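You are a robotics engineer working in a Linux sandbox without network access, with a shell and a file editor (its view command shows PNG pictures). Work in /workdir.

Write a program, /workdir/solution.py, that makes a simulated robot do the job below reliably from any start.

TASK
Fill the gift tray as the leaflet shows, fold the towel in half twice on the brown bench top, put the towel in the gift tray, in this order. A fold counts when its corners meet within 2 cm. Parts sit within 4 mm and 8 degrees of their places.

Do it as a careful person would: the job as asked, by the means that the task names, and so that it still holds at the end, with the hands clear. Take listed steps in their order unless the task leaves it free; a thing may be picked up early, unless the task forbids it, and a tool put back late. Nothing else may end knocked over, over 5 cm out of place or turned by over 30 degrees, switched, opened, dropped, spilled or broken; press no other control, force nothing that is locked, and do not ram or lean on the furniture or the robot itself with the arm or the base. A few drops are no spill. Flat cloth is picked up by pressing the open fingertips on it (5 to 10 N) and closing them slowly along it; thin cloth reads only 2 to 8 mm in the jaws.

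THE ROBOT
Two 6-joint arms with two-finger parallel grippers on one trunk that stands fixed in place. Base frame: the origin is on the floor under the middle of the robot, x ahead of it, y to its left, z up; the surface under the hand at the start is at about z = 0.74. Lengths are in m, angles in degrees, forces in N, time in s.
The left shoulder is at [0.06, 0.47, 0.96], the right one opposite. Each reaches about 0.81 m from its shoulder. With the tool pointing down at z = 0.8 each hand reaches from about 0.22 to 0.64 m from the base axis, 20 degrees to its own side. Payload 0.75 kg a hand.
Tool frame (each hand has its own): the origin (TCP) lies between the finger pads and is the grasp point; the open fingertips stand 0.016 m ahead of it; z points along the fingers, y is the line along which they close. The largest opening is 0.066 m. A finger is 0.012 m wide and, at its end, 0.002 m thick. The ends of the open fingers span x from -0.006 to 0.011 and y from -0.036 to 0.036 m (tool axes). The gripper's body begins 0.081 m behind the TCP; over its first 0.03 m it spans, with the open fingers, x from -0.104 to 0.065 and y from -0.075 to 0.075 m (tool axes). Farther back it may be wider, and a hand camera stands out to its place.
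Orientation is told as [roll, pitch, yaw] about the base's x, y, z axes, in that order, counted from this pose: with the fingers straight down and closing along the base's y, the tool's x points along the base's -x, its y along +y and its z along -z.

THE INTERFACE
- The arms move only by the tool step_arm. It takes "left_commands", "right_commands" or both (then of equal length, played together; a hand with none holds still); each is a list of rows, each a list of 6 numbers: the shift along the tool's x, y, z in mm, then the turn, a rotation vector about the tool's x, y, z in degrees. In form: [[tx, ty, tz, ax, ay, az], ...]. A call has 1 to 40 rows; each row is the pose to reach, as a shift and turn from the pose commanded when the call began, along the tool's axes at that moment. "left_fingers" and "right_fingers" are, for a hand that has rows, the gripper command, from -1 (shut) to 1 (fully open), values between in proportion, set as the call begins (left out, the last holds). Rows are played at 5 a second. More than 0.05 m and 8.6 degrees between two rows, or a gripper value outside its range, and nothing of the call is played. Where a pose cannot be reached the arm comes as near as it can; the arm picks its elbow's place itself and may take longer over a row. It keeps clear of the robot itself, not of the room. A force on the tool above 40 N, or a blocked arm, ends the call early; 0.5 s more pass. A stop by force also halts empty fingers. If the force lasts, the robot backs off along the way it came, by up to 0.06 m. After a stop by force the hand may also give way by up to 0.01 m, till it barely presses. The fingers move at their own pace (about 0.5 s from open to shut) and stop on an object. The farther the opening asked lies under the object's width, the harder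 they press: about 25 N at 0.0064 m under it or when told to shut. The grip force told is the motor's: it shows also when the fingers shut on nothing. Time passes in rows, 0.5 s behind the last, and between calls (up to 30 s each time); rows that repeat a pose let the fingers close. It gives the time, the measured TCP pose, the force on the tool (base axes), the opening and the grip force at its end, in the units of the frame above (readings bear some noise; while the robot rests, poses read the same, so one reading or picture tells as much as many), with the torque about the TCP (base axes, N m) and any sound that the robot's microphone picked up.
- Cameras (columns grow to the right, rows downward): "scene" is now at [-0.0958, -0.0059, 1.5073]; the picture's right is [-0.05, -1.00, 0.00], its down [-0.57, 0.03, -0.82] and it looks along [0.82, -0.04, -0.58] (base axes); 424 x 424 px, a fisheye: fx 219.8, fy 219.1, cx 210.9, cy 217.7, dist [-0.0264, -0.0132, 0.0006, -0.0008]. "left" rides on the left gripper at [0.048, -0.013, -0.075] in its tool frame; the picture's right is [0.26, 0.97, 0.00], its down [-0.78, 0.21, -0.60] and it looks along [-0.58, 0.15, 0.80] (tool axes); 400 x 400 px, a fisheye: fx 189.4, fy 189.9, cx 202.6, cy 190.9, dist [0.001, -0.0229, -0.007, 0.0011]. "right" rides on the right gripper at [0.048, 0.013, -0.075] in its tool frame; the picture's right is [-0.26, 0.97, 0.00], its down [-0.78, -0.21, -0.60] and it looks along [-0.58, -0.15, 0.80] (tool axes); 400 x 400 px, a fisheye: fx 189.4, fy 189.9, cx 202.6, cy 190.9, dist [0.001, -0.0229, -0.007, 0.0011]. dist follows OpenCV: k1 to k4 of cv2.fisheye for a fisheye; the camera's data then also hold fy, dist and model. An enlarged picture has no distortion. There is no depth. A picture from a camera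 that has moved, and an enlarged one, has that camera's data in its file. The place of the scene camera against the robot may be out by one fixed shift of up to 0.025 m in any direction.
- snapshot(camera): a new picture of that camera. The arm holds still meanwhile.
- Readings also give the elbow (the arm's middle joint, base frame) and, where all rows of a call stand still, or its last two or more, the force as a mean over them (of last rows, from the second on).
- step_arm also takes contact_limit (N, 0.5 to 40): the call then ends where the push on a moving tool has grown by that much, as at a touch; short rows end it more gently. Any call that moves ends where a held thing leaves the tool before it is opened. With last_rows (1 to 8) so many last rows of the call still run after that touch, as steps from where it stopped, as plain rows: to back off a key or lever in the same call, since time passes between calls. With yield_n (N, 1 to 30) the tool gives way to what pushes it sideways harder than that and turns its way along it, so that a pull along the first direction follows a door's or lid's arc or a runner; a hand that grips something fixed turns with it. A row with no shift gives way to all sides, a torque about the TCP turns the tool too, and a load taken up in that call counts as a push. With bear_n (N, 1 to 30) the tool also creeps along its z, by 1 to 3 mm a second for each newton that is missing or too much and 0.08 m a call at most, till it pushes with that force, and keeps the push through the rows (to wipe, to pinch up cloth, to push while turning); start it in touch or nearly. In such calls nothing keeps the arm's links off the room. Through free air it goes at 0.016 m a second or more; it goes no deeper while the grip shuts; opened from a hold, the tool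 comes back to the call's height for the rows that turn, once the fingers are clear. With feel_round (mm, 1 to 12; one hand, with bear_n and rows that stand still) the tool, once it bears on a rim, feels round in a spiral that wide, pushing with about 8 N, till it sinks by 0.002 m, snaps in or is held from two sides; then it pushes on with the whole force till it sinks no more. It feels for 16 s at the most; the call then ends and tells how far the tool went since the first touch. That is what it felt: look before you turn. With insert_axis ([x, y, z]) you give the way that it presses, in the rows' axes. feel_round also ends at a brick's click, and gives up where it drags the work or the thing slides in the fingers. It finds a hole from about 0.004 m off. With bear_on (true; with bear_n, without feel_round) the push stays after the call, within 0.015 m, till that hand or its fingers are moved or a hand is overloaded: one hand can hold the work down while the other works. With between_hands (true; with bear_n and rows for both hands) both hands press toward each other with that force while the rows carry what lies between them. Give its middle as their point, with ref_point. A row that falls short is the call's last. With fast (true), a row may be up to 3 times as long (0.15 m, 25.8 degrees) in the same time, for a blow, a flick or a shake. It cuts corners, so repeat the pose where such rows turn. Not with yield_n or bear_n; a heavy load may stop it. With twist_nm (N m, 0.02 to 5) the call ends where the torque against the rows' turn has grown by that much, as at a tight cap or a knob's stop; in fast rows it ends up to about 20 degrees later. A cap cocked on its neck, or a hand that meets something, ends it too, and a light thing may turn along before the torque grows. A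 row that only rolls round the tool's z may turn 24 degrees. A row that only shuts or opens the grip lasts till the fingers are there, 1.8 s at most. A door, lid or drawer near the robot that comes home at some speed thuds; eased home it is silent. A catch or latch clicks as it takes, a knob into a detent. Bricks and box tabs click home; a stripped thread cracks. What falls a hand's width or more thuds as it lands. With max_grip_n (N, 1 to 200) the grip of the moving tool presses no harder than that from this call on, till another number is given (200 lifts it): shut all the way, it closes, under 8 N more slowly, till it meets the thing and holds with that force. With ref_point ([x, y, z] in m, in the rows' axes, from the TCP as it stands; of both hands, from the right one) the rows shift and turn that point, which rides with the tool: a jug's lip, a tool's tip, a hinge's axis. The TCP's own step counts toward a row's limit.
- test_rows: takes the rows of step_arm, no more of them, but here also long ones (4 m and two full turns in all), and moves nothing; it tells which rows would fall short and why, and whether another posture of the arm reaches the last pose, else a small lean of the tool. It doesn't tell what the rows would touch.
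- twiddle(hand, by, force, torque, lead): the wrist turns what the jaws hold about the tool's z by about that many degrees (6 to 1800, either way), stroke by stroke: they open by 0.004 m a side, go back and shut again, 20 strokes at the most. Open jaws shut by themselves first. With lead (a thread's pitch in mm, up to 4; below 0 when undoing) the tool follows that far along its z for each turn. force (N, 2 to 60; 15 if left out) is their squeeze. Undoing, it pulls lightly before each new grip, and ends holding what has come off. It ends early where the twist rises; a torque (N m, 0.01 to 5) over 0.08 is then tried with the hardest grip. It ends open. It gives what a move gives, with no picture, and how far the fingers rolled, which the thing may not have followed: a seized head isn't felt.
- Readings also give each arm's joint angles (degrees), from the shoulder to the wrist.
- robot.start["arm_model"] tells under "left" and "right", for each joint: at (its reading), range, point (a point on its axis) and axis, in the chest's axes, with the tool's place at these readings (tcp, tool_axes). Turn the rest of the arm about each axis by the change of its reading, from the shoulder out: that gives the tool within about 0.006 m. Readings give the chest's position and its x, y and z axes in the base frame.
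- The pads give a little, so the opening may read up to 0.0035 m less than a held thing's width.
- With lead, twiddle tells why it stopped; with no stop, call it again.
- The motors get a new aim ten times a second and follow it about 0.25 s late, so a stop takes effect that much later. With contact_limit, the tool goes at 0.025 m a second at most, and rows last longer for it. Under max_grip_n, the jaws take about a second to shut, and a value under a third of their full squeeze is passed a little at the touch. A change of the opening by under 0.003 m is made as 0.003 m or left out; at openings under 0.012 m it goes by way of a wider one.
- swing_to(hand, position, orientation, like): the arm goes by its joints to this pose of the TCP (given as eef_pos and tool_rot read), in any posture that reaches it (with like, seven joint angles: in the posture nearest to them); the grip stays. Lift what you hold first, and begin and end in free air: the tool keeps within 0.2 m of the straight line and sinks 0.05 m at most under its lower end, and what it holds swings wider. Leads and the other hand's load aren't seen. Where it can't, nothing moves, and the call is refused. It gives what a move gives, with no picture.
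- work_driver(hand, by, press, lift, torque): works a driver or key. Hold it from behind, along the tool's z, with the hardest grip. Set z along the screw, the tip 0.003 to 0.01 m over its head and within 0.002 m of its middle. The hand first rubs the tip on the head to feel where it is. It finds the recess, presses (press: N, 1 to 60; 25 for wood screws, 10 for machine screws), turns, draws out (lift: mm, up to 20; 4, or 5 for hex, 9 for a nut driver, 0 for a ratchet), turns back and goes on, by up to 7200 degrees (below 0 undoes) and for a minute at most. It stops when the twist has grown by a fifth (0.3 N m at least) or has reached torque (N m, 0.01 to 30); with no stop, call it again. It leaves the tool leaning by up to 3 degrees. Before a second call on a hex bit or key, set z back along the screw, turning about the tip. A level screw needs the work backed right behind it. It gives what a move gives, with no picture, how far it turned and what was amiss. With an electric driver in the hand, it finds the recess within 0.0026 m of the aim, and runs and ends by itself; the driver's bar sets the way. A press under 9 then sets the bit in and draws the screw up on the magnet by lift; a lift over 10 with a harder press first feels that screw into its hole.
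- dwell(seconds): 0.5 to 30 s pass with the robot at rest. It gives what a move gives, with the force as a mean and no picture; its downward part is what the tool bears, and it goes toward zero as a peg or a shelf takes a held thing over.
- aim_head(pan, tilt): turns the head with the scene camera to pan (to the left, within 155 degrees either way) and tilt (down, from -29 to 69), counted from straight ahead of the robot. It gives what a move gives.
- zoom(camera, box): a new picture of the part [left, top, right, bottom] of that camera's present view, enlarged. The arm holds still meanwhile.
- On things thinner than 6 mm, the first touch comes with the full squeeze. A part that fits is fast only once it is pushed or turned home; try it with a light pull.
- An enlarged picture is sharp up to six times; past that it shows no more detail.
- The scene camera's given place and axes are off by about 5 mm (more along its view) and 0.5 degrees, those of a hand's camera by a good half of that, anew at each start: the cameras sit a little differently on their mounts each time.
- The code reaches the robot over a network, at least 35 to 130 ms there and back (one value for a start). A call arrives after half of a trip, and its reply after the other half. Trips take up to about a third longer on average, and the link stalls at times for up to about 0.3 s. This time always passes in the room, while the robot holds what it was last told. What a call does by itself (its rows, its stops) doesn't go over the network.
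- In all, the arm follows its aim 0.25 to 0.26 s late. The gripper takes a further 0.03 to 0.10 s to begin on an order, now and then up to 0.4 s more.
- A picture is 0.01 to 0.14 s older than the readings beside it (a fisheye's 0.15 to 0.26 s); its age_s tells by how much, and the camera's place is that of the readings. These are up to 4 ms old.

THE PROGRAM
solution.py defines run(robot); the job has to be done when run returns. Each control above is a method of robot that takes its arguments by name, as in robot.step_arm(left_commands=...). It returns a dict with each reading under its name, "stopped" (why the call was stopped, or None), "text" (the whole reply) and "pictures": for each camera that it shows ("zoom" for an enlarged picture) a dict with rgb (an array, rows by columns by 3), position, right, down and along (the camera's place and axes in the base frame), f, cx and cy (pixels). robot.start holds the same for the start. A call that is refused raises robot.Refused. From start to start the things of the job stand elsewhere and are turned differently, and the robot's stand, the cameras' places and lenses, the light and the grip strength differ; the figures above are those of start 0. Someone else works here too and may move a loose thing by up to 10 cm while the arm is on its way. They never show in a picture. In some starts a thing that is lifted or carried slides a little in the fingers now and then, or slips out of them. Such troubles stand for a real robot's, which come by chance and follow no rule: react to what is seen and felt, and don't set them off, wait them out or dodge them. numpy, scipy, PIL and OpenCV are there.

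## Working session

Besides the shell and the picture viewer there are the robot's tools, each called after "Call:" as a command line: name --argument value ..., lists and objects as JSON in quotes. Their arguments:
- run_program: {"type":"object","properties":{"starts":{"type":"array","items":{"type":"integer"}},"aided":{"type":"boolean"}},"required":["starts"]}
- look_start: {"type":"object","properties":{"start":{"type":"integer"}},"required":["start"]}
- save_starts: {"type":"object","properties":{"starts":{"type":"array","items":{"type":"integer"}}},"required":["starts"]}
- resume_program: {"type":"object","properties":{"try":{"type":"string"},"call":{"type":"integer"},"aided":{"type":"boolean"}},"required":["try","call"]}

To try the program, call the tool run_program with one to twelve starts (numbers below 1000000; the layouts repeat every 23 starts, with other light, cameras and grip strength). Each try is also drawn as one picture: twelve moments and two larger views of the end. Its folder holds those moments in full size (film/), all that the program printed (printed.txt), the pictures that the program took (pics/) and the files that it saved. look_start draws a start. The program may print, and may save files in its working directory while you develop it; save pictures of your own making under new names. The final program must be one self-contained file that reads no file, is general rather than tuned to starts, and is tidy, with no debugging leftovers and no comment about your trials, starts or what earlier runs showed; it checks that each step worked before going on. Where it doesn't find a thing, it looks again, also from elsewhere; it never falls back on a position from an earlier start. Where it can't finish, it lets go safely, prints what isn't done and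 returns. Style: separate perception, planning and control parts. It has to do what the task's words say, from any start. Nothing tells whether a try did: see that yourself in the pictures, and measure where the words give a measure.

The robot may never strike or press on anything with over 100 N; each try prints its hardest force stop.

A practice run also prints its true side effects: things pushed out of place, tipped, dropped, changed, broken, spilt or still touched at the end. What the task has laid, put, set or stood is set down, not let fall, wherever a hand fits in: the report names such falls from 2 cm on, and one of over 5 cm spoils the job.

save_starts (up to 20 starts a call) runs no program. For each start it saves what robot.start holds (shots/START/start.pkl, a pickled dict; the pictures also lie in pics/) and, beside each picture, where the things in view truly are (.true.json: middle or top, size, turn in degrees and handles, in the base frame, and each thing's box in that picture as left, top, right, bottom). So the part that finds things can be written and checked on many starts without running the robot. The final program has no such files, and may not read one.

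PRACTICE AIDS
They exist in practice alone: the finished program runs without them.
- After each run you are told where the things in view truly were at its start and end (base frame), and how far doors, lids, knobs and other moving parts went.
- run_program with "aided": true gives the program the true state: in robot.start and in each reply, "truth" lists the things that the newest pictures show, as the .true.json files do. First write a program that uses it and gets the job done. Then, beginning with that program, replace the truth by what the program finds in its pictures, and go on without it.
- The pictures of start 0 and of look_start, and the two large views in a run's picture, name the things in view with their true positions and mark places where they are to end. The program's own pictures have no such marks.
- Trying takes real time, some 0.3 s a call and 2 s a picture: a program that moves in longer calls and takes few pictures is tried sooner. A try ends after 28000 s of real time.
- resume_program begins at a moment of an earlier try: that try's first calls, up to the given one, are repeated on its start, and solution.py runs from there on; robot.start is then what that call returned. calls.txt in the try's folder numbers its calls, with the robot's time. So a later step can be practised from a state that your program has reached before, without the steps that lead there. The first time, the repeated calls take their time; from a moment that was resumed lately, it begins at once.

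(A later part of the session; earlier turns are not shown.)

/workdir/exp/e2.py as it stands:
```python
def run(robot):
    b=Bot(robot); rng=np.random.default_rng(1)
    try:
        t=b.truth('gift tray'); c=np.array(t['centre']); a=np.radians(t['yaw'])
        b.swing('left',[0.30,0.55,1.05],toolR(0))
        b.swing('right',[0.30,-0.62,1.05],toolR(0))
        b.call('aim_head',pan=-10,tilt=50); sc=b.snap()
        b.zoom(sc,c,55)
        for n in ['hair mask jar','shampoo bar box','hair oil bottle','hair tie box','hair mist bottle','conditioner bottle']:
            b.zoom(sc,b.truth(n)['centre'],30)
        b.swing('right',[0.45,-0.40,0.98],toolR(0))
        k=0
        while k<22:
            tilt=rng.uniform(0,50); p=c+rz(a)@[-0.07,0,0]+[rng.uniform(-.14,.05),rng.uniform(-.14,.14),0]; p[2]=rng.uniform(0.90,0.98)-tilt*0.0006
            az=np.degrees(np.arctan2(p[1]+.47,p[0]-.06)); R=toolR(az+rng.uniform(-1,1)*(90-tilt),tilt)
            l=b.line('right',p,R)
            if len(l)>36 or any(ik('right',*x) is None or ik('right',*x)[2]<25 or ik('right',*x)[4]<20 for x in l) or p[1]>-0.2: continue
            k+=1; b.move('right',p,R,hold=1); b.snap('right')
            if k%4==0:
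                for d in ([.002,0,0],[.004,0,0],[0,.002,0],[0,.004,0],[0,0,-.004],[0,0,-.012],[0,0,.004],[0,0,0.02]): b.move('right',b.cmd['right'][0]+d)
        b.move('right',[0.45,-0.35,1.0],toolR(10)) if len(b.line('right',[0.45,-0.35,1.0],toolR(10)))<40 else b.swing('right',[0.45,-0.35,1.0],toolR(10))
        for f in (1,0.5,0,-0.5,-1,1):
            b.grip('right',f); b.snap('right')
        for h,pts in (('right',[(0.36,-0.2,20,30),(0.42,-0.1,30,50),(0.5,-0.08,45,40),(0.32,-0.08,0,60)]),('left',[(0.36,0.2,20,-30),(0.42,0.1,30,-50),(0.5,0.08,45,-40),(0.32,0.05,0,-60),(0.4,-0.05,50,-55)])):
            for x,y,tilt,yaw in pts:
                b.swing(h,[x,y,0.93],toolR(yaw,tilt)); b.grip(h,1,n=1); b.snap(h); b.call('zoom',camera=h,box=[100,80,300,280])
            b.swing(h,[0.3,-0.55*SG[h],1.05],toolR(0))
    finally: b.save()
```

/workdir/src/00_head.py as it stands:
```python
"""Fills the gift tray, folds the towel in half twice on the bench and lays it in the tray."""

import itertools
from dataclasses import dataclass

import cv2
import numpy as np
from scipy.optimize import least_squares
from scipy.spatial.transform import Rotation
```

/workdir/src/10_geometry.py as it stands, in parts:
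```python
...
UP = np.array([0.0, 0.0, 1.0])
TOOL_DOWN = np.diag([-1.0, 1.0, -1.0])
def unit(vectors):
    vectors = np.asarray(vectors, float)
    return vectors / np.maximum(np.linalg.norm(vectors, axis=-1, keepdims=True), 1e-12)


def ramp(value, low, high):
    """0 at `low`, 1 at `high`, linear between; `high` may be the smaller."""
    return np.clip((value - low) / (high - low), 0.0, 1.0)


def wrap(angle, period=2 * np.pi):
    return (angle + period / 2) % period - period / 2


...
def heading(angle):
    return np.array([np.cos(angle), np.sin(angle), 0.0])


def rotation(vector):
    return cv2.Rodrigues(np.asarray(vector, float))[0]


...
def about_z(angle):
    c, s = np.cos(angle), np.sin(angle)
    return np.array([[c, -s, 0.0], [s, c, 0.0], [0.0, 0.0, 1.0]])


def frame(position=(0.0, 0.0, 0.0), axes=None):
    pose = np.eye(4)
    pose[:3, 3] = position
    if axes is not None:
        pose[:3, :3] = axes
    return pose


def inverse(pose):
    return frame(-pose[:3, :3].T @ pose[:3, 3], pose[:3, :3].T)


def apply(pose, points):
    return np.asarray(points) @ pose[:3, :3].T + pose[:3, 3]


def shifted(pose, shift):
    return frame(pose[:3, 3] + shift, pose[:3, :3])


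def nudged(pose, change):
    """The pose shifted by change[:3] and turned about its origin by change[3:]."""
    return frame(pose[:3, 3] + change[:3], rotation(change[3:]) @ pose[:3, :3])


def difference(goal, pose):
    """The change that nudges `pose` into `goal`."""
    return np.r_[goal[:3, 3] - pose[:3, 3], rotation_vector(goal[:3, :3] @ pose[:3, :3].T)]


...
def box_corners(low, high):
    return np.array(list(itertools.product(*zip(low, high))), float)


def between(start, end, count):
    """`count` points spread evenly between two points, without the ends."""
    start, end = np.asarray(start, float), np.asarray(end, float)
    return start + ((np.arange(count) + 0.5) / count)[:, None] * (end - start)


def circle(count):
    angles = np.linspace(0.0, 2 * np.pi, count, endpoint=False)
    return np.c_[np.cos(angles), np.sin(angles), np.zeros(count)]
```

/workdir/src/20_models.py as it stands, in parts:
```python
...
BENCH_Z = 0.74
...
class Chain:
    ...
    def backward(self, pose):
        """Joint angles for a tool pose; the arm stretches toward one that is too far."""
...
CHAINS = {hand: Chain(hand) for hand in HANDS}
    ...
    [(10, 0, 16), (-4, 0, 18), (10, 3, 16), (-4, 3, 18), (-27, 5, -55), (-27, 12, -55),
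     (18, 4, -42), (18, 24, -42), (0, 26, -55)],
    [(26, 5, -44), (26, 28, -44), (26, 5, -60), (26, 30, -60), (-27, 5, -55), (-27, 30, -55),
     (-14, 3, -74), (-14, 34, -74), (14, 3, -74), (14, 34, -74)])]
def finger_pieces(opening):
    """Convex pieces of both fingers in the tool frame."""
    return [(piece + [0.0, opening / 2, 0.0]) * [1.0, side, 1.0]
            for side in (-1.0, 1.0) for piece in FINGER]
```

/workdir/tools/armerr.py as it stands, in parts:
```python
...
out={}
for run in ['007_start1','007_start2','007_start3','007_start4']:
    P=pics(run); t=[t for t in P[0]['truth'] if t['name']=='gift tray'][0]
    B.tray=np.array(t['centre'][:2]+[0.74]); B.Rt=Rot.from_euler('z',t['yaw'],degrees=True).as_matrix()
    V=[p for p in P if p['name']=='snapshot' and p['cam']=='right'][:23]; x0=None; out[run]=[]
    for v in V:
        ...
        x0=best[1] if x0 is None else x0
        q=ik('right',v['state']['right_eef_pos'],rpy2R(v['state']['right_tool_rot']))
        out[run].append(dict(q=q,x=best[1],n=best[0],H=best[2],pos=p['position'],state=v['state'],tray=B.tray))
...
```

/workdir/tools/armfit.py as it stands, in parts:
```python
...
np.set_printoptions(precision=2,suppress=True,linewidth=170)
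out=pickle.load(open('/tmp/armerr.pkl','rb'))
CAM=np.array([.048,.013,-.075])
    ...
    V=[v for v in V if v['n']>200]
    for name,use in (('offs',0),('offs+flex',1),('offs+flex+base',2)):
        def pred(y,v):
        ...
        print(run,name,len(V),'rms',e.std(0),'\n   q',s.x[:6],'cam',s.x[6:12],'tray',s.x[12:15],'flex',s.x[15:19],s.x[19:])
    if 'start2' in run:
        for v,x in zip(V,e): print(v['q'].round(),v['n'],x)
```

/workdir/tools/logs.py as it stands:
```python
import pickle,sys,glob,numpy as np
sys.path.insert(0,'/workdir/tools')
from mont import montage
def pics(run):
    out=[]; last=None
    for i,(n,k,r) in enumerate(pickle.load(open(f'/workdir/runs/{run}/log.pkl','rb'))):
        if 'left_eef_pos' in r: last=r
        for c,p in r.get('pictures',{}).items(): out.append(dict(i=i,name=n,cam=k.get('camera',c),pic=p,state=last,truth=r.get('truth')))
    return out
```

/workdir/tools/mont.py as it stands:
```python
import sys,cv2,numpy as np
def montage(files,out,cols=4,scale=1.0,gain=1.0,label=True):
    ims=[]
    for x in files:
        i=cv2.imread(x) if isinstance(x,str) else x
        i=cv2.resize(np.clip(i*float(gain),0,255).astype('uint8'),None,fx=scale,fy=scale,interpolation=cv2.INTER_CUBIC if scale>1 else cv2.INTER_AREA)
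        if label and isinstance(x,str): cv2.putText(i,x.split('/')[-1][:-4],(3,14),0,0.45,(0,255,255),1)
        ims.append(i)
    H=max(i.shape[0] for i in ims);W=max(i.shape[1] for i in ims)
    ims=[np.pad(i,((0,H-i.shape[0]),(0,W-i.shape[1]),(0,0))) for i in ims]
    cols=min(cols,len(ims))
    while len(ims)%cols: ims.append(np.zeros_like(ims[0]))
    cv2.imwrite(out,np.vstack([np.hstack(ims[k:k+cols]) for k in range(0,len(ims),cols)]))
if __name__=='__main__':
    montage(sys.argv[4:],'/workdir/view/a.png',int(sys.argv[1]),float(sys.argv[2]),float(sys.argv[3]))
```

```bash
cd /workdir; cat >> src/20_models.py <<'E'


@dataclass
class Edges:
    """Points on a model's edges, each with its direction and the side that it bounds."""
    points: np.ndarray
    along: np.ndarray
    inward: np.ndarray
    kind: np.ndarray

    def subset(self, keep):
        return Edges(self.points[keep], self.along[keep], self.inward[keep], self.kind[keep])


class Part:
    """A part of the gift set. Its frame lies in the middle of its foot, z along its height."""

    def __init__(self, name, colour, pocket, *, profile=None, size=None):
        self.name, self.colour, self.pocket = name, colour, pocket
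        self.round = profile is not None
        if self.round:
            self.profile = [np.array(piece) / 1000 for piece in profile]
            self.pieces = [np.vstack([radius * circle(40) + z * UP for z, radius in piece])
                           for piece in self.profile]
        else:
            self.pieces = [box_corners([-size[0] / 2, -size[1] / 2, 0.0],
                                       [size[0] / 2, size[1] / 2, size[2]])]
        self.cloud = np.vstack(self.pieces)
        self.half = self.cloud[:, :2].max(0)
        self.height = self.cloud[:, 2].max()
        self.radius = np.linalg.norm(self.cloud[:, :2], axis=1).max()
        self.middle = UP * self.height / 2

    def edges(self, eye, spacing=0.002):
        """The outline as seen from `eye` (in the part's frame)."""
        view = unit(self.middle - eye)
        across = unit(np.cross(view, UP if abs(view[2]) < 0.9 else [1.0, 0.0, 0.0]))
        plane = np.array([across, np.cross(view, across)])

        def flat(points):
            depth = np.maximum((points - eye) @ view, 1e-3)
            return ((points - eye) @ plane.T / depth[:, None]).astype(np.float32)

        hulls = [piece[cv2.convexHull(flat(piece), returnPoints=False)[:, 0]]
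                 for piece in self.pieces]
        found = []
        for hull in hulls:
            sides = np.roll(hull, -1, axis=0) - hull
            ends = np.cumsum(np.linalg.norm(sides, axis=1))
            marks = np.arange(spacing / 2, ends[-1], spacing)
            index = np.searchsorted(ends, marks)
            along = unit(sides[index])
            points = hull[index] + sides[index] - along * (ends[index] - marks)[:, None]
            inward = unit(np.cross(along, points - eye))
            inward *= np.sign(np.sum(inward * (hull.mean(0) - points), axis=1))[:, None]
            keep = np.ones(len(points), bool)
            for other in hulls:
                if other is not hull:
                    keep &= ~inside_convex(flat(other), flat(points - 0.001 * inward))
            found.append((points[keep], along[keep], inward[keep], np.zeros(keep.sum(), int)))
        return Edges(*map(np.concatenate, zip(*found)))

    def patches(self, eye):
        """Points that should show a colour (weight above 0) or not (below 0)."""
        edges = self.edges(eye, 0.005)
        depth = 0.4 * self.half.min()
        points = np.vstack([edges.points + edges.inward * step * depth for step in (0.7, 1.8, -1)])
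        return [(self.colour, points, np.repeat([0.6, 0.6, -0.8], len(edges.points)))]

    def contrast(self, view, lines, kind):
        """How much each step along the search lines (outside to inside) looks like the outline."""
        shade = np.log(sample(view.rgb, lines) + 0.12)
        change = np.gradient(shade - 0.5 * shade.mean(2, keepdims=True), axis=1)
        own = sample(view.colour(self.colour), lines)
        inner, outer = (running_mean(own, offset) for offset in (5, -5))
        return 2 * np.linalg.norm(change, axis=2) * inner * (1.0 - 0.8 * outer)

    def distance(self, points):
        """Distance of points (in the part's frame) from its surface, below 0 inside."""
        if self.round:
            radial = np.hypot(points[..., 0], points[..., 1])
            return np.min([slab_distance(np.stack(
                [radial - np.interp(points[..., 2], *piece.T), piece[0, 0] - points[..., 2],
                 points[..., 2] - piece[-1, 0]], -1)) for piece in self.profile], axis=0)
        return slab_distance(np.abs(points - self.middle) - [*self.half, self.height / 2])


# In the leaflet's order. `pocket` is the place along the tray's row; profiles are (z, radius) in mm.
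PARTS = (
    Part("shampoo bar box", "green", -0.0654, size=(0.054, 0.025, 0.070)),
    Part("hair mask jar", "white", -0.1217,
         profile=[[(0, 23.5), (2, 25), (48, 25), (50, 23.5)]]),
    Part("hair tie box", "purple", 0.0290, size=(0.042, 0.020, 0.080)),
    Part("hair oil bottle", "orange", -0.0177,
         profile=[[(0, 14.5), (2, 16), (62, 16), (71, 9)], [(71, 10.5), (90, 10.5), (91, 9.5)]]),
    Part("hair mist bottle", "black", 0.0748,
         profile=[[(0, 11), (2, 12), (70, 12), (97, 11.5), (98, 10.5)]]),
    Part("conditioner bottle", "pink", 0.1267,
         profile=[[(0, 18.5), (2, 20), (86, 20), (96, 11)], [(96, 13), (117, 13), (118, 12)]]),
)


class Tray:
    """The gift tray. Its frame lies in the middle of its foot; the row of pockets is at -x."""

    HALF = np.array([0.125, 0.160])
    INNER = HALF - 0.004
    HEIGHT, FLOOR = 0.040, 0.004
    ROW_X, ROW_FRONT, ROW_TOP, POCKET_TOP = -0.088, -0.055, 0.0262, 0.0282
    PLAY = 0.0026
    BAY = np.array([(ROW_FRONT + INNER[0]) / 2, 0.0, FLOOR])
    TOP, FOOT, SHELL, RIM = range(4)

    def __init__(self):
        self.pieces = [box_corners([*-self.HALF, 0.0], [*self.HALF, self.HEIGHT])]
        self.middle = UP * self.HEIGHT / 2
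        self._lines = []
        for part in PARTS:
            self._add_pocket(part)
        self._add_row()
        self._add_walls()
        *fields, self._faces = map(np.concatenate, zip(*self._lines))
        self._edges = Edges(*fields)

    def seat(self, part):
        """The pose of a part in its pocket."""
        return frame([self.ROW_X, part.pocket, self.FLOOR])

    def _add(self, points, along, inward, kind, face=UP):
        self._lines.append((points, *(np.broadcast_to(v, points.shape) for v in (along, inward)),
                            np.full(len(points), kind), np.broadcast_to(face, points.shape)))

    def _add_line(self, start, end, spacing, inward, kind, face=UP):
        way = np.subtract(end, start)
        self._add(between(start, end, int(np.linalg.norm(way) / spacing)), unit(way),
                  inward, kind, face)

    def _add_pocket(self, part):
        centre = np.array([self.ROW_X, part.pocket, self.POCKET_TOP])
        if part.round:
            out = circle(40)
            self._add(centre + (part.radius + self.PLAY) * out, np.cross(UP, out), out, self.TOP)
            return
        for axis, sign in itertools.product((0, 1), (-1, 1)):
            out, way = sign * np.eye(3)[axis], np.eye(3)[1 - axis] * part.half[1 - axis]
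            middle = centre + out * (part.half[axis] + self.PLAY)
            self._add_line(middle - way, middle + way, 0.003, out, self.TOP)

    def _add_row(self):
        x, y, _ = np.eye(3)
        back, end = -self.INNER[0], self.INNER[1]
        for low, high, raised in ((-152, -92, False), (-84, -47, True), (-39, 2, False),
                                  (10, 48, True), (56, 152, False)):
            z = self.POCKET_TOP if raised else self.ROW_TOP
            for at, inward, face in ((self.ROW_FRONT, -x, UP), (back, x, x)):
                self._add_line((at, low / 1000, z), (at, high / 1000, z), 0.004,
                               inward, self.TOP, face)
        self._add_line((self.ROW_FRONT, -0.15, self.FLOOR), (self.ROW_FRONT, 0.15, self.FLOOR),
                       0.006, UP, self.FOOT, x)
        for sign in (-1, 1):
            self._add_line((back + 0.003, sign * end, self.ROW_TOP),
                           (self.ROW_FRONT - 0.003, sign * end, self.ROW_TOP), 0.005,
                           -sign * y, self.TOP, -sign * y)

    def _add_walls(self):
        for axis, sign in itertools.product((0, 1), (-1, 1)):
            out, way = sign * np.eye(3)[axis], np.eye(3)[1 - axis] * (self.INNER[1 - axis] - 0.002)
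            outer, inner, top = out * self.HALF[axis], out * self.INNER[axis], UP * self.HEIGHT
            for middle, inward, kind, face in ((outer + top, -out, self.SHELL, -out),
                                               (outer, UP, self.SHELL, out),
                                               (inner + top, out, self.RIM, -out)):
                self._add_line(middle - way, middle + way, 0.006, inward, kind, face)

    def _over_walls(self, points, eye):
        """Which points the walls leave in sight of `eye`."""
        sight = eye - points
        rise = (self.HEIGHT - points[:, 2]) / np.maximum(sight[:, 2], 1e-6)
        crossing = np.abs(points + sight * rise[:, None])[:, :2]
        within = np.all(np.abs(points[:, :2]) < self.HALF - 0.001, axis=1)
        return ~within | np.all(crossing < self.INNER + 0.0005, axis=1) | (rise < 1e-6)

    def edges(self, eye):
        facing = np.sum(unit(eye - self._edges.points) * self._faces, axis=1) > 0.08
        return self._edges.subset(facing & self._over_walls(self._edges.points, eye))

    def patches(self, eye):
        def grid(xs, ys, z):
            points = np.array(list(itertools.product(xs, ys, [z])))
            return points[self._over_walls(points, eye)]

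        span = np.linspace(-0.148, 0.148, 16)
        row = grid([-0.114, -0.088, -0.062], span, self.ROW_TOP)
        bay = grid(np.linspace(-0.025, 0.11, 5), span[::2], self.HEIGHT / 2)
        shell = self.edges(eye)
        shell = shell.subset(shell.kind == self.SHELL)
        shell = shell.subset(slice(None, None, 3))
        inside, outside = (shell.points + step * shell.inward for step in (0.005, -0.012))
        return [("yellow", np.vstack([row, bay]), np.repeat([2.0, -1.0], [len(row), len(bay)])),
                ("red", np.vstack([bay, inside, outside]),
                 np.repeat([1.0, 1.0, -1.5], [len(bay), len(inside), len(outside)]))]

    def contrast(self, view, lines, kind):
        r, g, b = np.moveaxis(sample(view.rgb, lines) + 0.06, 2, 0)
        kind = kind[:, None]
        signal = np.select([kind == self.TOP, kind == self.FOOT, kind == self.SHELL],
                           [np.log(g), np.log(g / b), np.log(r / g)], np.log(r))
        own = np.where(kind < self.SHELL, sample(view.colour("yellow"), lines),
                       sample(view.colour("red"), lines))
        return 2 * np.gradient(signal, axis=1) * ramp(running_mean(own, 3), 0.1, 0.5)

    def distance(self, points):
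        """Distance of points (in the tray's frame) from its walls, floor and row of pockets."""
        flat = np.abs(points[..., :2])
        outside = slab_distance(np.concatenate([flat - self.HALF,
                                                points[..., 2:] - self.HEIGHT], -1))
        walls = np.maximum(outside, (self.INNER - flat).min(-1))
        row = slab_distance(np.stack([points[..., 0] - self.ROW_FRONT,
                                      points[..., 2] - self.POCKET_TOP], -1))
        return np.minimum(walls, np.maximum(outside, np.minimum(row, points[..., 2] - self.FLOOR)))


TRAY = Tray()
E
cat >> src/10_geometry.py <<'E'


def slab_distance(excess):
    """Signed distance from a solid, given how far a point exceeds each of its bounds."""
    return np.linalg.norm(np.maximum(excess, 0.0), axis=-1) + np.minimum(excess.max(-1), 0.0)


def cross2(a, b):
    return a[..., 0] * b[..., 1] - a[..., 1] * b[..., 0]


def inside_convex(polygon, points):
    turns = cross2(np.roll(polygon, -1, axis=0) - polygon, points[:, None] - polygon)
    return np.all(turns >= 0, axis=1) | np.all(turns <= 0, axis=1)
E
cat > src/30_perception.py <<'E'


# ======================================================================================
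# Perception: pictures, colours and model fitting
# ======================================================================================

BENCH_COLOUR = np.array([1.22, 1.0, 0.78], np.float32)
BENCH_SPOTS = np.array(list(itertools.product(np.arange(0.30, 0.74, 0.01),
                                              np.arange(-0.48, 0.53, 0.01), [BENCH_Z])))

# colour: (hue, its full and its vanishing tolerance, where its saturation begins and is full)
HUES = {"red": (0, 10, 17, 0.30, 0.45), "yellow": (42, 13, 20, 0.46, 0.58),
        "green": (125, 30, 50, 0.15, 0.30), "purple": (270, 14, 22, 0.25, 0.40),
        "orange": (34, 14, 20, 0.52, 0.68), "pink": (312, 20, 28, 0.10, 0.22),
        "blue": (193, 22, 40, 0.12, 0.30), "brown": (28, 12, 20, 0.14, 0.22)}


def sample(image, points):
    points = np.asarray(points, np.float32)
    return cv2.remap(image, points[..., 0], points[..., 1], cv2.INTER_LINEAR,
                     borderMode=cv2.BORDER_CONSTANT)


def running_mean(profiles, offset):
    """The mean over a short stretch that lies `offset` steps further along each profile."""
    size = abs(offset) + 3
    kernel = np.zeros((1, 2 * size + 1), np.float32)
    kernel[0, size + offset - 2:size + offset + 3] = 0.2
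    return cv2.filter2D(profiles, -1, kernel, borderType=cv2.BORDER_REPLICATE)


def disc(radius):
    return cv2.getStructuringElement(cv2.MORPH_ELLIPSE, (2 * int(radius) + 1,) * 2)


def reported_pose(picture):
    axes = np.array([picture["right"], picture["down"], picture["along"]], float).T
    return frame(picture["position"], Rotation.from_matrix(axes).as_matrix())


class View:
    """A picture with its lens and the believed pose of its camera. The bench has brightness 1."""

    def __init__(self, picture, pose, balance=None):
        self.pose = pose
        self.focal = np.array([picture["f"], picture.get("fy", picture["f"])], float)
        self.centre = np.array([picture["cx"], picture["cy"]], float)
        self.lens = np.array(picture["dist"]) if picture.get("model") == "fisheye" else None
        raw = cv2.GaussianBlur(np.asarray(picture["rgb"], np.float32), (0, 0), 0.7)
        self.size = np.array(raw.shape[1::-1])
        self.open = np.ones(raw.shape[:2], np.float32)
        if self.lens is not None:
            rows, columns = np.indices(raw.shape[:2])
            self.open[np.hypot(columns - self.centre[0], rows - self.centre[1])
                      > 0.96 * self.focal[0]] = 0.0
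        self.balance = self._bench_colour(raw, balance)
        self.rgb = raw * (BENCH_COLOUR / self.balance)
        self._colours = {}

    def _bench_colour(self, raw, known):
        at = self.project(BENCH_SPOTS)[None]
        seen = sample(raw, at)[0][sample(self.open, at)[0] > 0.99]
        r, g, b = (seen + 1.0).T
        seen = seen[(g > 35) & (r > 0.98 * g) & (r < 1.45 * g) & (b > 0.62 * g) & (b < 0.93 * g)]
        if len(seen) > (10 if known is None else 150):
            measured = np.median(seen, axis=0)
            return measured if known is None else known * measured[1] / known[1]
        return BENCH_COLOUR * float(np.median(raw)) if known is None else known

    @property
    def eye(self):
        return self.pose[:3, 3]

    def pixels(self, local):
        """Pixels of points given in the camera's frame; those behind it land far outside."""
        flat, depth = local[..., :2], local[..., 2:]
        if self.lens is None:
            return self.centre + self.focal * flat / np.maximum(depth, 1e-4)
        radius = np.maximum(np.linalg.norm(flat, axis=-1, keepdims=True), 1e-9)
        angle = np.arctan2(radius, depth)
        bend = 1.0 + np.polyval([*self.lens[::-1], 0.0], np.minimum(angle, 1.2) ** 2)
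        return self.centre + self.focal * flat / radius * angle * bend

    def project(self, points):
        return self.pixels(apply(inverse(self.pose), points))

    def rays(self, pixels):
        flat = (np.asarray(pixels, float) - self.centre) / self.focal
        if self.lens is None:
            local = np.concatenate([flat, np.ones_like(flat[..., :1])], -1)
        else:
            bent = angle = np.maximum(np.linalg.norm(flat, axis=-1, keepdims=True), 1e-9)
            for _ in range(6):
                angle = bent / (1.0 + np.polyval([*self.lens[::-1], 0.0], angle ** 2))
            local = np.concatenate([flat / bent * np.sin(angle), np.cos(angle)], -1)
        return unit(local) @ self.pose[:3, :3].T

    def on_level(self, pixels, z):
        """Where the pixels' rays meet the level plane at height z."""
        rays = self.rays(pixels)
        return self.eye + rays * (z - self.eye[2]) / np.minimum(rays[..., 2:], -1e-3)

    def colour(self, name):
        """For each pixel, from 0 to 1, how well it has the named colour."""
        if name not in self._colours:
            hue, saturation, value = cv2.split(cv2.cvtColor(self.rgb, cv2.COLOR_RGB2HSV))
            if name == "white":
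                match = ramp(saturation, 0.27, 0.17) * ramp(value, 0.45, 0.7)
            elif name == "black":
                match = ramp(value, 0.80, 0.55) * ramp(value * saturation, 0.22, 0.12)
            else:
                middle, near, far, faint, full = HUES[name]
                match = (ramp(np.abs(wrap(hue - middle, 360.0)), far, near)
                         * ramp(saturation, faint, full) * ramp(value, 0.15, 0.3))
            self._colours[name] = match.astype(np.float32)
        return self._colours[name]

    def cover(self, pieces, margin=0):
        """The mask of convex pieces, given as points in the base frame."""
        mask = np.zeros(self.open.shape, np.uint8)
        for piece in pieces:
            local = apply(inverse(self.pose), piece)
            if self.lens is not None and len(piece) < 20:
                local = np.vstack([local, *((a + b) / 2 for a, b in
                                            itertools.combinations(local, 2))])
            local = local[unit(local)[:, 2] > 0.1]
            if len(local) > 2:
                cv2.fillConvexPoly(mask, cv2.convexHull(np.int32(self.pixels(local) * 4)), 1,
                                   shift=2)
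        return (cv2.dilate(mask, disc(margin)) if margin >= 1 else mask) > 0

    def without(self, pieces, angle):
        """This view with the pieces masked out, by a margin of `angle` radians."""
        other = copy.copy(self)
        other.open = self.open * ~self.cover(pieces, angle * self.focal[0])
        return other


@dataclass
class Fit:
    """A model's pose as fitted to pictures."""
    pose: np.ndarray
    values: np.ndarray
    information: np.ndarray
    matched: int
    expected: int

    @property
    def support(self):
        return self.matched / max(self.expected, 1)


def placed(model, pose):
    return [apply(pose, piece) for piece in model.pieces]


def search_pose(view, model, place, spread):
    """Coarse alignment by colour: the values for `place` whose patches agree best."""
    rng = np.random.default_rng(0)
    to_camera = inverse(view.pose)
    middle = np.zeros(len(spread))
    patches = model.patches(apply(inverse(place(middle)), view.eye))
    maps = {name: cv2.GaussianBlur((view.colour(name) - 0.4) * view.open, (0, 0), 1.2)
            for name, _, _ in patches}
    scatter = np.eye(len(spread))
    for count in (400, 200, 120, 120):
        trials = np.vstack([middle, middle + rng.normal(size=(count, len(spread))) @ scatter])
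        poses = np.array([to_camera @ place(trial * spread) for trial in trials])
        score = -0.004 * np.sum(trials ** 2, axis=1)
        total = sum(np.abs(weights).sum() for _, _, weights in patches)
        for name, points, weights in patches:
            local = points @ poses[:, :3, :3].transpose(0, 2, 1) + poses[:, None, :3, 3]
            score = score + 4 * sample(maps[name], view.pixels(local)) @ weights / total
        best = trials[np.argsort(-score)[:max(12, count // 14)]]
        middle = best[0]
        scatter = np.linalg.cholesky(np.cov(best.T) + 0.003 * np.eye(len(spread))).T
    return middle * spread


def match_edges(view, model, pose, reach):
    """Looks across each modelled edge for the real one, up to `reach` pixels away.

    Returns the matched model points, the pixels found, the normals, and how many were in sight.
    """
    edges = model.edges(apply(inverse(pose), view.eye))
    at, ahead, inside = (view.project(apply(pose, edges.points + 1e-4 * step))
                         for step in (0.0, edges.along, edges.inward))
    normal = unit((ahead - at)[:, ::-1] * [-1.0, 1.0])
    normal *= np.sign(np.sum(normal * (inside - at), axis=1))[:, None]
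    seen = sample(view.open, at[None])[0] > 0.99 if len(at) else np.zeros(0, bool)
    if not seen.any():
        return edges.points[seen], at[seen], normal[seen], 0
    edges, at, normal = edges.subset(seen), at[seen], normal[seen]
    steps = np.arange(-reach - 4.0, reach + 4.01, 0.5)
    lines = at[:, None] + steps[:, None] * normal[:, None]
    strength = cv2.GaussianBlur(model.contrast(view, lines, edges.kind).astype(np.float32),
                                (7, 1), 1.2)
    before, here, after = strength[:, :-2], strength[:, 1:-1], strength[:, 2:]
    peak = (here >= before) & (here > after) & (here > 0.02) & (np.abs(steps[1:-1]) <= reach)
    peak &= sample(view.open, lines[:, 1:-1]) > 0.99
    merit = np.sqrt(np.maximum(here, 0.0)) * peak * np.exp(-0.6 * (steps[1:-1] / reach) ** 2)
    found = peak.any(1)
    rows, best = np.flatnonzero(found), np.argmax(merit, axis=1)[found]
    a, b, c = before[rows, best], here[rows, best], after[rows, best]
    offset = steps[best + 1] + 0.25 * (a - c) / np.minimum(a - 2 * b + c, -1e-9)
    return edges.points[found], at[found] + offset[:, None] * normal[found], normal[found], len(at)


def fit_pose(views, model, place, spread, start=None, reaches=(8, 5, 3, 2.5)):
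    """Fits the values of `place` (a function that gives a pose) to the model's edges.

    The values are expected near 0, within `spread`. `reaches` are pixels of a hand's fisheye.
    """
    spread = np.asarray(spread, float)
    values = np.zeros(len(spread)) if start is None else np.array(start, float)
    scales = [min(2.0, np.sqrt(view.focal[0] / 190.0)) for view in views]
    information, errors, expected = np.zeros((len(spread),) * 2), np.zeros(0), 0
    for reach in reaches:
        matches = [match_edges(view, model, place(values), reach * scale)
                   for view, scale in zip(views, scales)]
        expected = sum(match[3] for match in matches)

        def misses(trial):
            pose = place(trial)
            return np.concatenate([
                np.sum((view.project(apply(pose, points)) - pixels) * normals, axis=1) / scale
                for view, scale, (points, pixels, normals, _) in zip(views, scales, matches)])

        errors = misses(values)
        slopes = np.array([(misses(values + step) - errors) / 1e-3
                           for step in np.diag(spread) * 1e-3]).T
        change = np.zeros(len(spread))
        for softness in (reach / 2, reach / 3, reach / 4, reach / 5, reach / 5):
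            weights = 1.0 / (1.0 + ((errors + slopes @ change) / softness) ** 2) / (1 + softness) ** 2
            information = slopes.T @ (slopes * weights[:, None])
            change = -np.linalg.solve(information + np.eye(len(spread)),
                                      slopes.T @ (weights * errors) + values / spread)
        values = values + change * spread
        errors = errors + slopes @ change
    return Fit(place(values), values, information / np.outer(spread, spread),
               int(np.sum(np.abs(errors) < 0.9)), expected)


def blobs(view, colour):
    """The patches of a colour as (area, middle pixel), largest first."""
    mask = np.uint8(view.colour(colour) * view.open > 0.5)
    mask = cv2.morphologyEx(cv2.morphologyEx(mask, cv2.MORPH_CLOSE, disc(1)),
                            cv2.MORPH_OPEN, disc(1 + view.focal[0] // 500))
    _, _, stats, middles = cv2.connectedComponentsWithStats(mask)
    return sorted(zip(stats[1:, cv2.CC_STAT_AREA], middles[1:]), key=lambda blob: -blob[0])


def standing_at(pose):
    """A `place` that slides and turns a pose on the bench."""
    return lambda v: nudged(pose, [v[0], v[1], 0.0, 0.0, 0.0, v[2]])


def swaying(pose, eye):
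    """A `place` that moves a pose as an error of the camera at `eye` would."""
    relative = shifted(pose, -eye)
    return lambda v: frame(eye + v[:3], rotation(v[3:])) @ relative


def spot_tray(view):
    """The tray's rough pose from its colours, or None."""
    patches = blobs(view, "red")
    if not patches:
        return None
    middle = view.on_level(patches[0][1], BENCH_Z + 0.02) * [1.0, 1.0, 0.0] + BENCH_Z * UP
    best = None
    for yaw in np.radians(np.arange(0, 360, 45)):
        place = standing_at(frame(middle - 0.02 * heading(yaw), about_z(yaw)))
        spread = np.array([0.025, 0.025, 0.3])
        fit = fit_pose([view], TRAY, place, spread, search_pose(view, TRAY, place, spread), (4, 3))
        if best is None or fit.matched > best.matched:
            best = fit
    return best.pose


def sight_tray(views, guess, shift, turn):
    """Fits the tray freely, for a camera that may be off by `shift` and `turn`; or None."""
    place = swaying(guess, views[0].eye)
    spread = np.repeat([shift, turn], 3)
    fit = fit_pose(views, TRAY, place, spread, reaches=(6, 4, 3, 2.5, 2.5))
    if fit.support < 0.75:
        other = fit_pose(views, TRAY, place, spread, search_pose(views[0], TRAY, place, spread),
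                         (8, 6, 4, 3, 2.5, 2.5))
        fit = max(fit, other, key=lambda each: each.matched)
    return fit if fit.support > 0.45 and fit.matched > 60 else None
E
sed -i 's/^import itertools/import copy\nimport itertools/' src/00_head.py
cat > tools/dev.py <<'E'
import glob,sys,pickle,time
sys.path.insert(0,'/workdir/tools')
exec(''.join(open(f).read() for f in sorted(glob.glob('/workdir/src/*.py'))))
from logs import pics
from mont import montage
np.set_printoptions(precision=2,suppress=True,linewidth=170)
def read_pose(st,h): return frame(st[h+'_eef_pos'],Rotation.from_euler('xyz',st[h+'_tool_rot'],degrees=True).as_matrix()@TOOL_DOWN)
def true_pose(truth,name):
    for t in truth:
        if t['name']==name and 'centre' in t: return frame(t['centre'][:2]+[t['foot_top_z'][0]],about_z(np.radians(t['yaw'])))
def draw(view,items,k=1.0,im=None):
    if im is None:
        im=np.clip(view.rgb[...,::-1]*110*(0.5+0.5*view.open[...,None]),0,255).astype(np.uint8); im=cv2.resize(im,None,fx=k,fy=k)
    for model,pose in items:
        e=model.edges(apply(inverse(pose),view.eye))
        for u in view.project(apply(pose,e.points)):
            if np.all(np.abs(u)<2000): cv2.circle(im,tuple((((u+.5)*k-.5)*16).astype(int)),10,(255,255,0),-1,cv2.LINE_AA,4)
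    return im
E
cat > /tmp/t.py <<'E'
exec(open('tools/dev.py').read())
out={}; ims=[]
for run in ['007_start1','007_start2','007_start3','007_start4']:
    P=pics(run); T=true_pose(P[0]['truth'],'gift tray'); out[run]=[]
    V=[p for p in P if p['name']=='snapshot' and p['cam']=='right'][:23]; bal=None; sup=[]; t0=time.time()
    for v in V:
        view=View(v['pic'],reported_pose(v['pic']),bal); bal=view.balance
        tool=read_pose(v['state'],'right')
        view=view.without([apply(tool,x) for x in finger_pieces(v['state']['right_width'])],0.025)
        f=sight_tray([view],shifted(T,[.012,-.012,0]),0.012,0.06)
        sup.append((f.matched,int(100*f.support)) if f else None)
        if f is None or f.support<0.62: ims.append(draw(view,[(TRAY,f.pose if f else T)]))
        if f:
            cam=T@inverse(f.pose)@view.pose
            out[run].append(dict(q=np.degrees(CHAINS['right'].backward(tool)),x=difference(cam,view.pose),n=f.matched+100,pos=view.eye,tray=T[:3,3]))
    print(run,sup,time.time()-t0)
pickle.dump(out,open('/tmp/armerr.pkl','wb'))
montage(ims[:12],'view/a.png',4)
E
python3 /tmp/t.py; sed -i "s/if 'start2' in run/if 0/; s/(('offs',0),('offs+flex',1),/(/; s/'offs+flex+base',2))/'offs+flex+base',2),)/" tools/armfit.py; python3 tools/armfit.py
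```

```text
007_start1 [(287, 77), (351, 73), (412, 81), (361, 66), (435, 73), (465, 76), (273, 76), (277, 60), (280, 51), (404, 77), (344, 64), (475, 66), (330, 79), (417, 69), (367, 79), (309, 81), (357, 65), (331, 82), (355, 79), (372, 79), (446, 63), (259, 63), (326, 66)] 1.4309072494506836
007_start2 [(101, 59), (254, 57), (326, 75), (350, 68), (301, 61), (369, 71), (448, 69), (474, 72), (156, 69), (346, 62), (344, 58), (327, 60), (416, 69), (291, 55), (165, 71), None, (403, 71), (383, 64), (150, 72), (209, 61), (331, 64), (380, 59), (348, 56)] 1.4226443767547607
007_start3 [(140, 51), None, (287, 61), (312, 64), (279, 73), (313, 66), (304, 61), (370, 63), (170, 64), None, (216, 65), (194, 58), (189, 66), None, (289, 57), (243, 67), (147, 58), (241, 60), (370, 64), (298, 68), (218, 57), (287, 64), None] 1.381760835647583
007_start4 [(193, 60), (245, 57), (240, 48), (324, 55), (280, 51), (319, 51), (335, 50), (395, 59), (193, 59), None, (316, 57), (256, 54), (336, 60), (183, 48), None, (233, 52), (335, 58), (352, 55), None, (285, 59), (245, 52), (344, 50), (417, 57)] 1.563307762145996
007_start1 offs+flex+base 23 rms [4.22 2.96 1.8  0.68 0.41 0.24] 
   q [-0.27 -0.3   1.16  2.26  1.73  4.74] cam [ 1.19 -1.48 -1.38  0.68 -0.46  0.06] tray [ 0.02 -0.    0.08] flex [-0.3  -1.78 -0.3  -0.13] [ 8.19 -0.85  1.7 ]
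007_start2 offs+flex+base 22 rms [1.94 2.31 2.89 0.5  0.49 0.34] 
   q [ 1.93  0.    0.1  -4.53 -0.12 -0.36] cam [ 2.56 -0.29 -3.02 -0.08 -0.2   0.01] tray [-0.01 -0.01  0.02] flex [-1.57 -0.07 -1.05 -0.7 ] [-1.9  -1.59 -1.17]
007_start3 offs+flex+base 19 rms [2.09 2.34 1.33 0.46 0.27 0.17] 
   q [ 0.3  -1.07  0.94  0.74  1.78 -1.28] cam [-0.23  0.87 -1.62  0.24  0.04 -0.02] tray [ 0.   -0.    0.04] flex [ 0.37 -4.53 -0.62 -0.46] [ 0.63 -1.31 -5.78]
007_start4 offs+flex+base 20 rms [5.64 3.65 2.33 0.84 1.12 0.4 ] 
   q [ 0.69 -3.05  4.96  0.62  0.43  3.93] cam [ 1.03 -0.8  -7.95  0.48 -0.13  0.05] tray [0.02 0.   0.01] flex [  9.77 -16.77  -1.41   1.65] [ 8.65  1.   -0.1 ]
```

View /workdir/view/a.png

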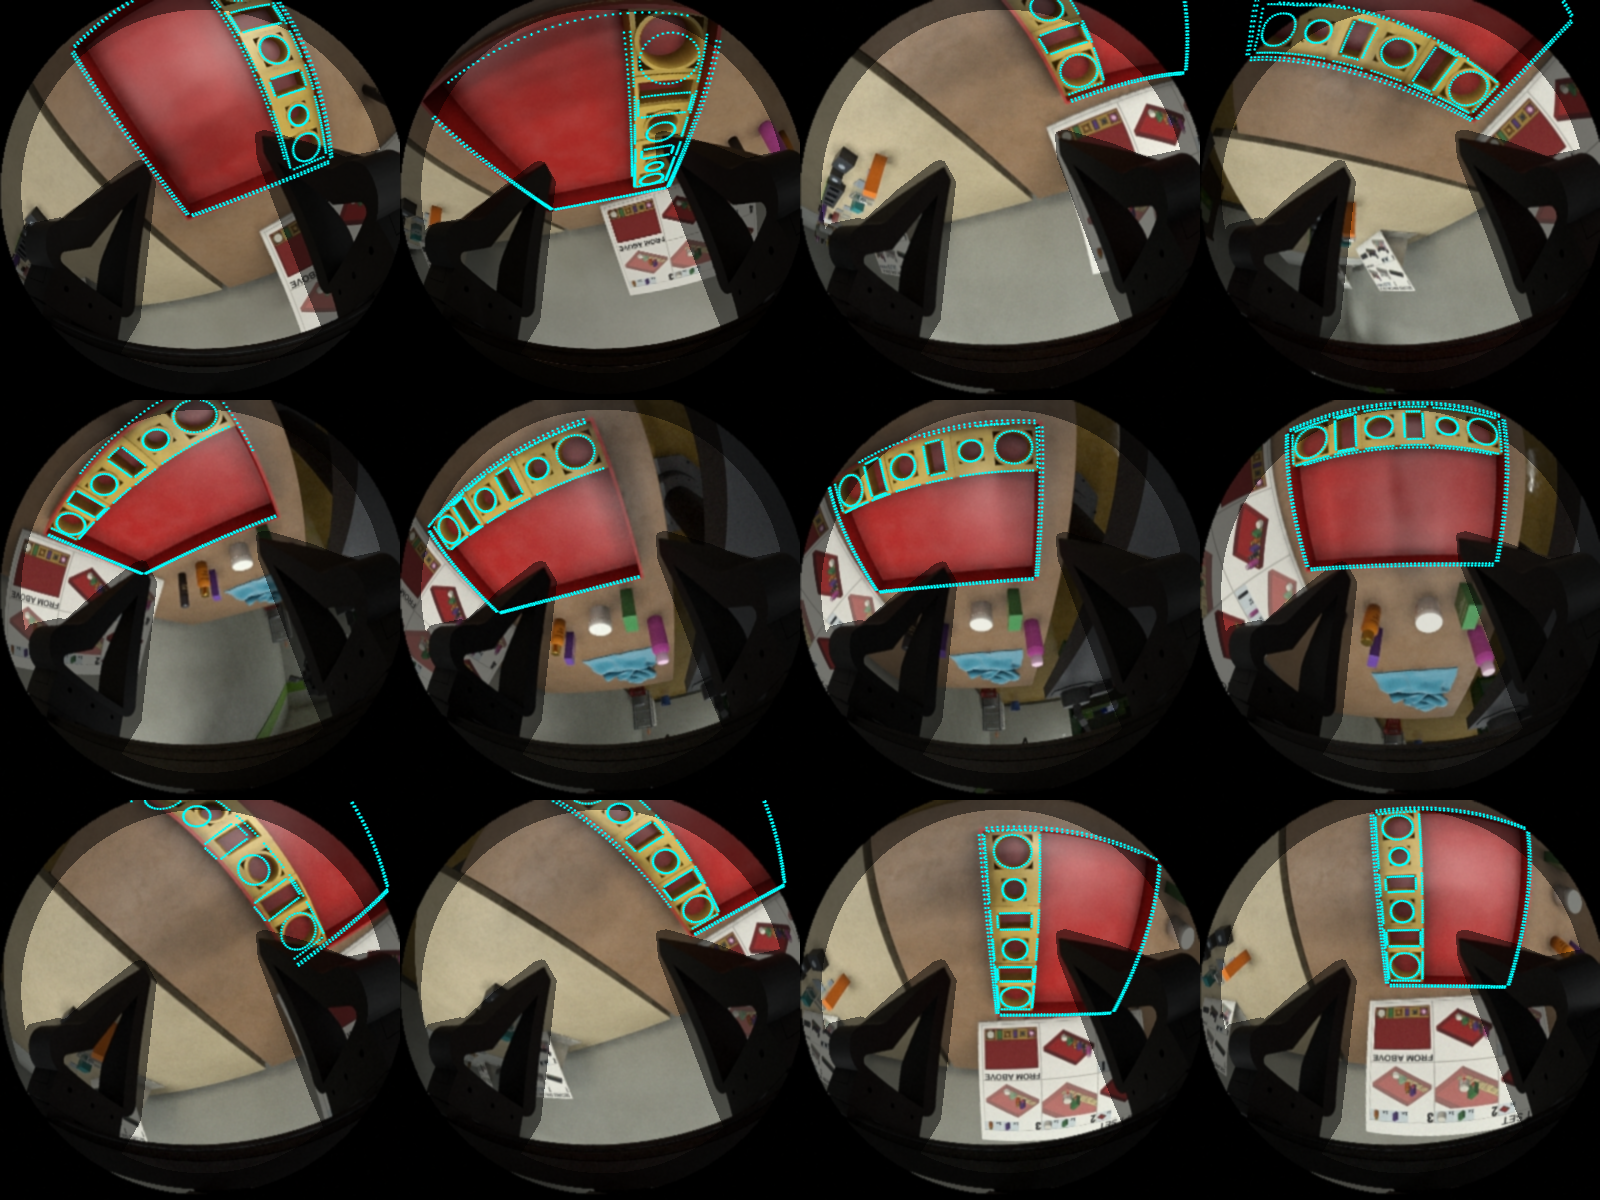

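```bash
cd /workdir; python3 - <<'E'
s=open('src/20_models.py').read()
old=s[s.index("        r, g, b = np.moveaxis(sample(view.rgb, lines) + 0.06"):s.index("        own = np.where(kind < self.SHELL")]
new='''        r, g, b = np.moveaxis(sample(view.rgb, lines), 2, 0)
        kind = kind[:, None]
        signal = np.select([kind == self.TOP, kind == self.FOOT, kind == self.SHELL],
                           [g, 2 * (g - b), r - 2.2 * g], r)
        signal = signal / (0.3 + np.mean(r + g, axis=1, keepdims=True) / 2)
'''
s=s.replace(old,new)
s=s.replace("(18, 4, -42), (18, 24, -42), (0, 26, -55)]","(20, 4, -42), (22, 27, -42), (0, 28, -55)]").replace("(26, 28, -44)","(28, 31, -42)").replace("(26, 30, -60)","(28, 33, -60)")
open('src/20_models.py','w').write(s)
E
cat > /tmp/t2.py <<'E'
exec(open('tools/dev.py').read())
for run in ['007_start1','007_start2','007_start3','007_start4']:
    P=pics(run); T=true_pose(P[0]['truth'],'gift tray')
    V=[p for p in P if p['name']=='snapshot' and p['cam']=='right'][:23]; bal=None; D=[]; S=[]
    for v in V:
        view=View(v['pic'],reported_pose(v['pic']),bal); bal=view.balance
        tool=read_pose(v['state'],'right')
        view=view.without([apply(tool,x) for x in finger_pieces(v['state']['right_width'])],0.025)
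        f=sight_tray([view],shifted(T,[.012,-.012,0]),0.012,0.06)
        S.append(f and int(100*f.support))
        if f and f.matched>200 and f.support>.55:
            pts,px,n,ex=match_edges(view,TRAY,f.pose,3)
            kind=np.array([TRAY._edges.kind[np.argmin(np.linalg.norm(TRAY._edges.points-p,axis=1))] for p in pts])
            D.append([view,f.pose,pts,px,n,kind])
    print(S)
    f0,c0,l0=view.focal.copy(),view.centre.copy(),view.lens.copy()
    for free in (0,1):
        def res(y):
            out=[]
            for i,(view,pose,pts,px,n,kind) in enumerate(D):
                view.focal=f0*(1+free*y[0]); view.centre=c0+free*y[1:3]*100; view.lens=l0+[free*y[3],0,0,0]
                out.append(np.sum((view.project(apply(nudged(pose,y[8+6*i:14+6*i]),pts))-px)*n,1)+y[4+kind]*100)
            return np.concatenate(out)
        s=least_squares(res,np.zeros(8+6*len(D)),loss='cauchy',f_scale=0.5,x_scale=1e-3,max_nfev=10)
        print(run,len(D),'med',np.median(np.abs(s.fun)).round(3),'f%',(s.x[0]*100).round(2),'c',s.x[1:3]*100,'k1',s.x[3].round(4),'bias',s.x[4:8]*100)
E
python3 /tmp/t2.py
```

```text
[92, 90, 88, 82, 80, 91, 91, 73, 82, 83, 91, 76, 85, 81, 89, 86, 74, 95, 90, 91, 86, 77, 72]
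007_start1 23 med 0.159 f% 2.41 c [ 2.64 -9.67] k1 0.1779 bias [-0.28  1.05 -0.15  0.03]
007_start1 23 med 0.152 f% -0.37 c [-0.32 -1.66] k1 -0.0042 bias [-0.28  1.05 -0.18  0.05]
[86, 84, 87, None, 78, 85, 89, 84, 88, 74, 72, 78, 81, 67, 92, 66, 89, 89, 97, 77, 80, 75, 76]
007_start2 19 med 0.23 f% 2.08 c [13.39 -6.93] k1 -0.0122 bias [-0.42  1.15 -0.36  0.12]
007_start2 19 med 0.225 f% -0.52 c [ 1.74 -0.96] k1 -0.0015 bias [-0.43  1.15 -0.39  0.16]
[71, 59, 89, 87, 92, 86, 89, 87, 84, 52, 93, 76, 96, 50, 87, 88, 87, 74, 85, 84, 80, 83, 50]
007_start3 19 med 0.147 f% 2.02 c [-23.   -23.47] k1 0.0352 bias [-0.54 -1.38  0.32 -0.38]
007_start3 19 med 0.145 f% -0.11 c [0.67 0.91] k1 0.0015 bias [ -0.54 -29.24   0.32  -0.38]
[79, 86, 86, 85, 84, 84, 85, 84, 84, 57, 76, 81, 77, 54, 49, 70, 85, 83, 56, 79, 82, 80, 73]
007_start4 20 med 0.164 f% -0.0 c [-13.5   -5.66] k1 0.001 bias [-0.59  0.81  0.03 -0.27]
007_start4 20 med 0.164 f% -0.32 c [ 0.05 -2.47] k1 -0.0028 bias [-0.59  0.83  0.02 -0.27]
```

```bash
cd /workdir; python3 - <<'E'
s=open('src/20_models.py').read()
s=s.replace("r, g, b = np.moveaxis(sample(view.rgb, lines), 2, 0)","r, g, b = np.moveaxis(sample(view.light, lines), 2, 0)")
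s=s.replace("[g, 2 * (g - b), r - 2.2 * g], r)","[g, 2 * (g - b), 0.4 * r - 1.6 * g], 0.5 * r)").replace("(0.3 + np.mean(r + g, axis=1, keepdims=True) / 2)","(0.3 + np.mean(0.3 * r + g, axis=1, keepdims=True))")
s=s.replace('''        shade = np.log(sample(view.rgb, lines) + 0.12)
        change = np.gradient(shade - 0.5 * shade.mean(2, keepdims=True), axis=1)
''','''        light = sample(view.light, lines)
        change = np.gradient(light, axis=1) / (0.15 + light.mean(1, keepdims=True))
''').replace("return 2 * np.linalg.norm(change","return np.linalg.norm(change")
open('src/20_models.py','w').write(s)
s=open('src/30_perception.py').read()
s=s.replace('''        self._colours = {}
''','''        self.light = cv2.GaussianBlur((np.asarray(picture["rgb"], np.float32)
                                       * (BENCH_COLOUR / self.balance)) ** 2.2, (0, 0), 0.7)
        self._colours = {}
''')
open('src/30_perception.py','w').write(s)
E
sed -i 's/for free in (0,1)/for free in (1,)/' /tmp/t2.py; python3 /tmp/t2.py;python3 /tmp/t.py >/dev/null; python3 tools/armfit.py
```

```text
[93, 91, 91, 81, 82, 92, 92, 75, 81, 86, 92, 80, 88, 83, 90, 90, 78, 98, 91, 91, 87, 81, 77]
007_start1 23 med 0.128 f% -0.1 c [-0.07 -1.3 ] k1 -0.0043 bias [-0.11  1.2  -0.55  0.08]
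[95, 79, 91, None, 80, 89, 92, 84, 81, 78, 80, 81, 83, 70, 100, 67, 93, 92, 97, 83, 81, 78, 80]
007_start2 19 med 0.201 f% -0.38 c [ 1.1  -0.07] k1 -0.0005 bias [-0.17  2.23 -0.59  0.04]
[76, 60, 93, 90, 93, 90, 95, 90, 89, 56, 98, 83, 94, 54, 90, 94, 91, 84, 93, 90, 85, 90, 51]
007_start3 21 med 0.172 f% 0.33 c [1.13 2.28] k1 0.0037 bias [-0.17 44.79 -0.27 -0.36]
[92, 92, 94, 91, 90, 89, 89, 88, 89, 65, 93, 89, 88, 59, 52, 82, 89, 84, 56, 86, 94, 85, 83]
007_start4 21 med 0.172 f% -0.08 c [-0.07 -2.66] k1 -0.0036 bias [-0.23  0.87 -0.51 -0.06]
007_start1 offs+flex+base 23 rms [0.67 0.8  0.62 0.13 0.14 0.09] 
   q [-0.54  0.1   0.06  2.85  1.77  4.28] cam [-1.19 -0.6  -3.1   0.3   0.15  0.04] tray [ 0.01 -0.01  0.18] flex [-0.54  0.12 -0.44 -0.38] [ 6.8  -5.07 -0.84]
007_start2 offs+flex+base 22 rms [0.96 1.61 1.78 0.28 0.29 0.16] 
   q [ 1.88 -0.18  0.41 -4.64  0.12 -0.51] cam [ 1.16  0.4  -6.82  0.14  0.08 -0.01] tray [0.01 0.   0.  ] flex [ 0.37 -1.01 -1.07 -0.65] [ 1.48  0.83 -3.45]
007_start3 offs+flex+base 23 rms [2.66 2.59 1.79 0.43 0.47 0.22] 
   q [ 0.18 -2.54  1.57  1.15  1.59 -1.59] cam [-3.85  1.76 -7.34 -0.12  0.45 -0.05] tray [ 0.02 -0.    0.09] flex [ 3.   -1.55 -1.05 -0.56] [ 11.16  -1.42 -10.22]
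007_start4 offs+flex+base 23 rms [3.27 3.05 1.66 0.4  0.63 0.24] 
   q [-0.54  0.19 -0.3   1.34  0.1   2.41] cam [ 0.21  1.52 -1.74  0.03  0.14  0.  ] tray [-0.01 -0.   -0.01] flex [-0.54 -0.49 -0.78 -0.52] [-2.63 -0.17 -2.34]
```

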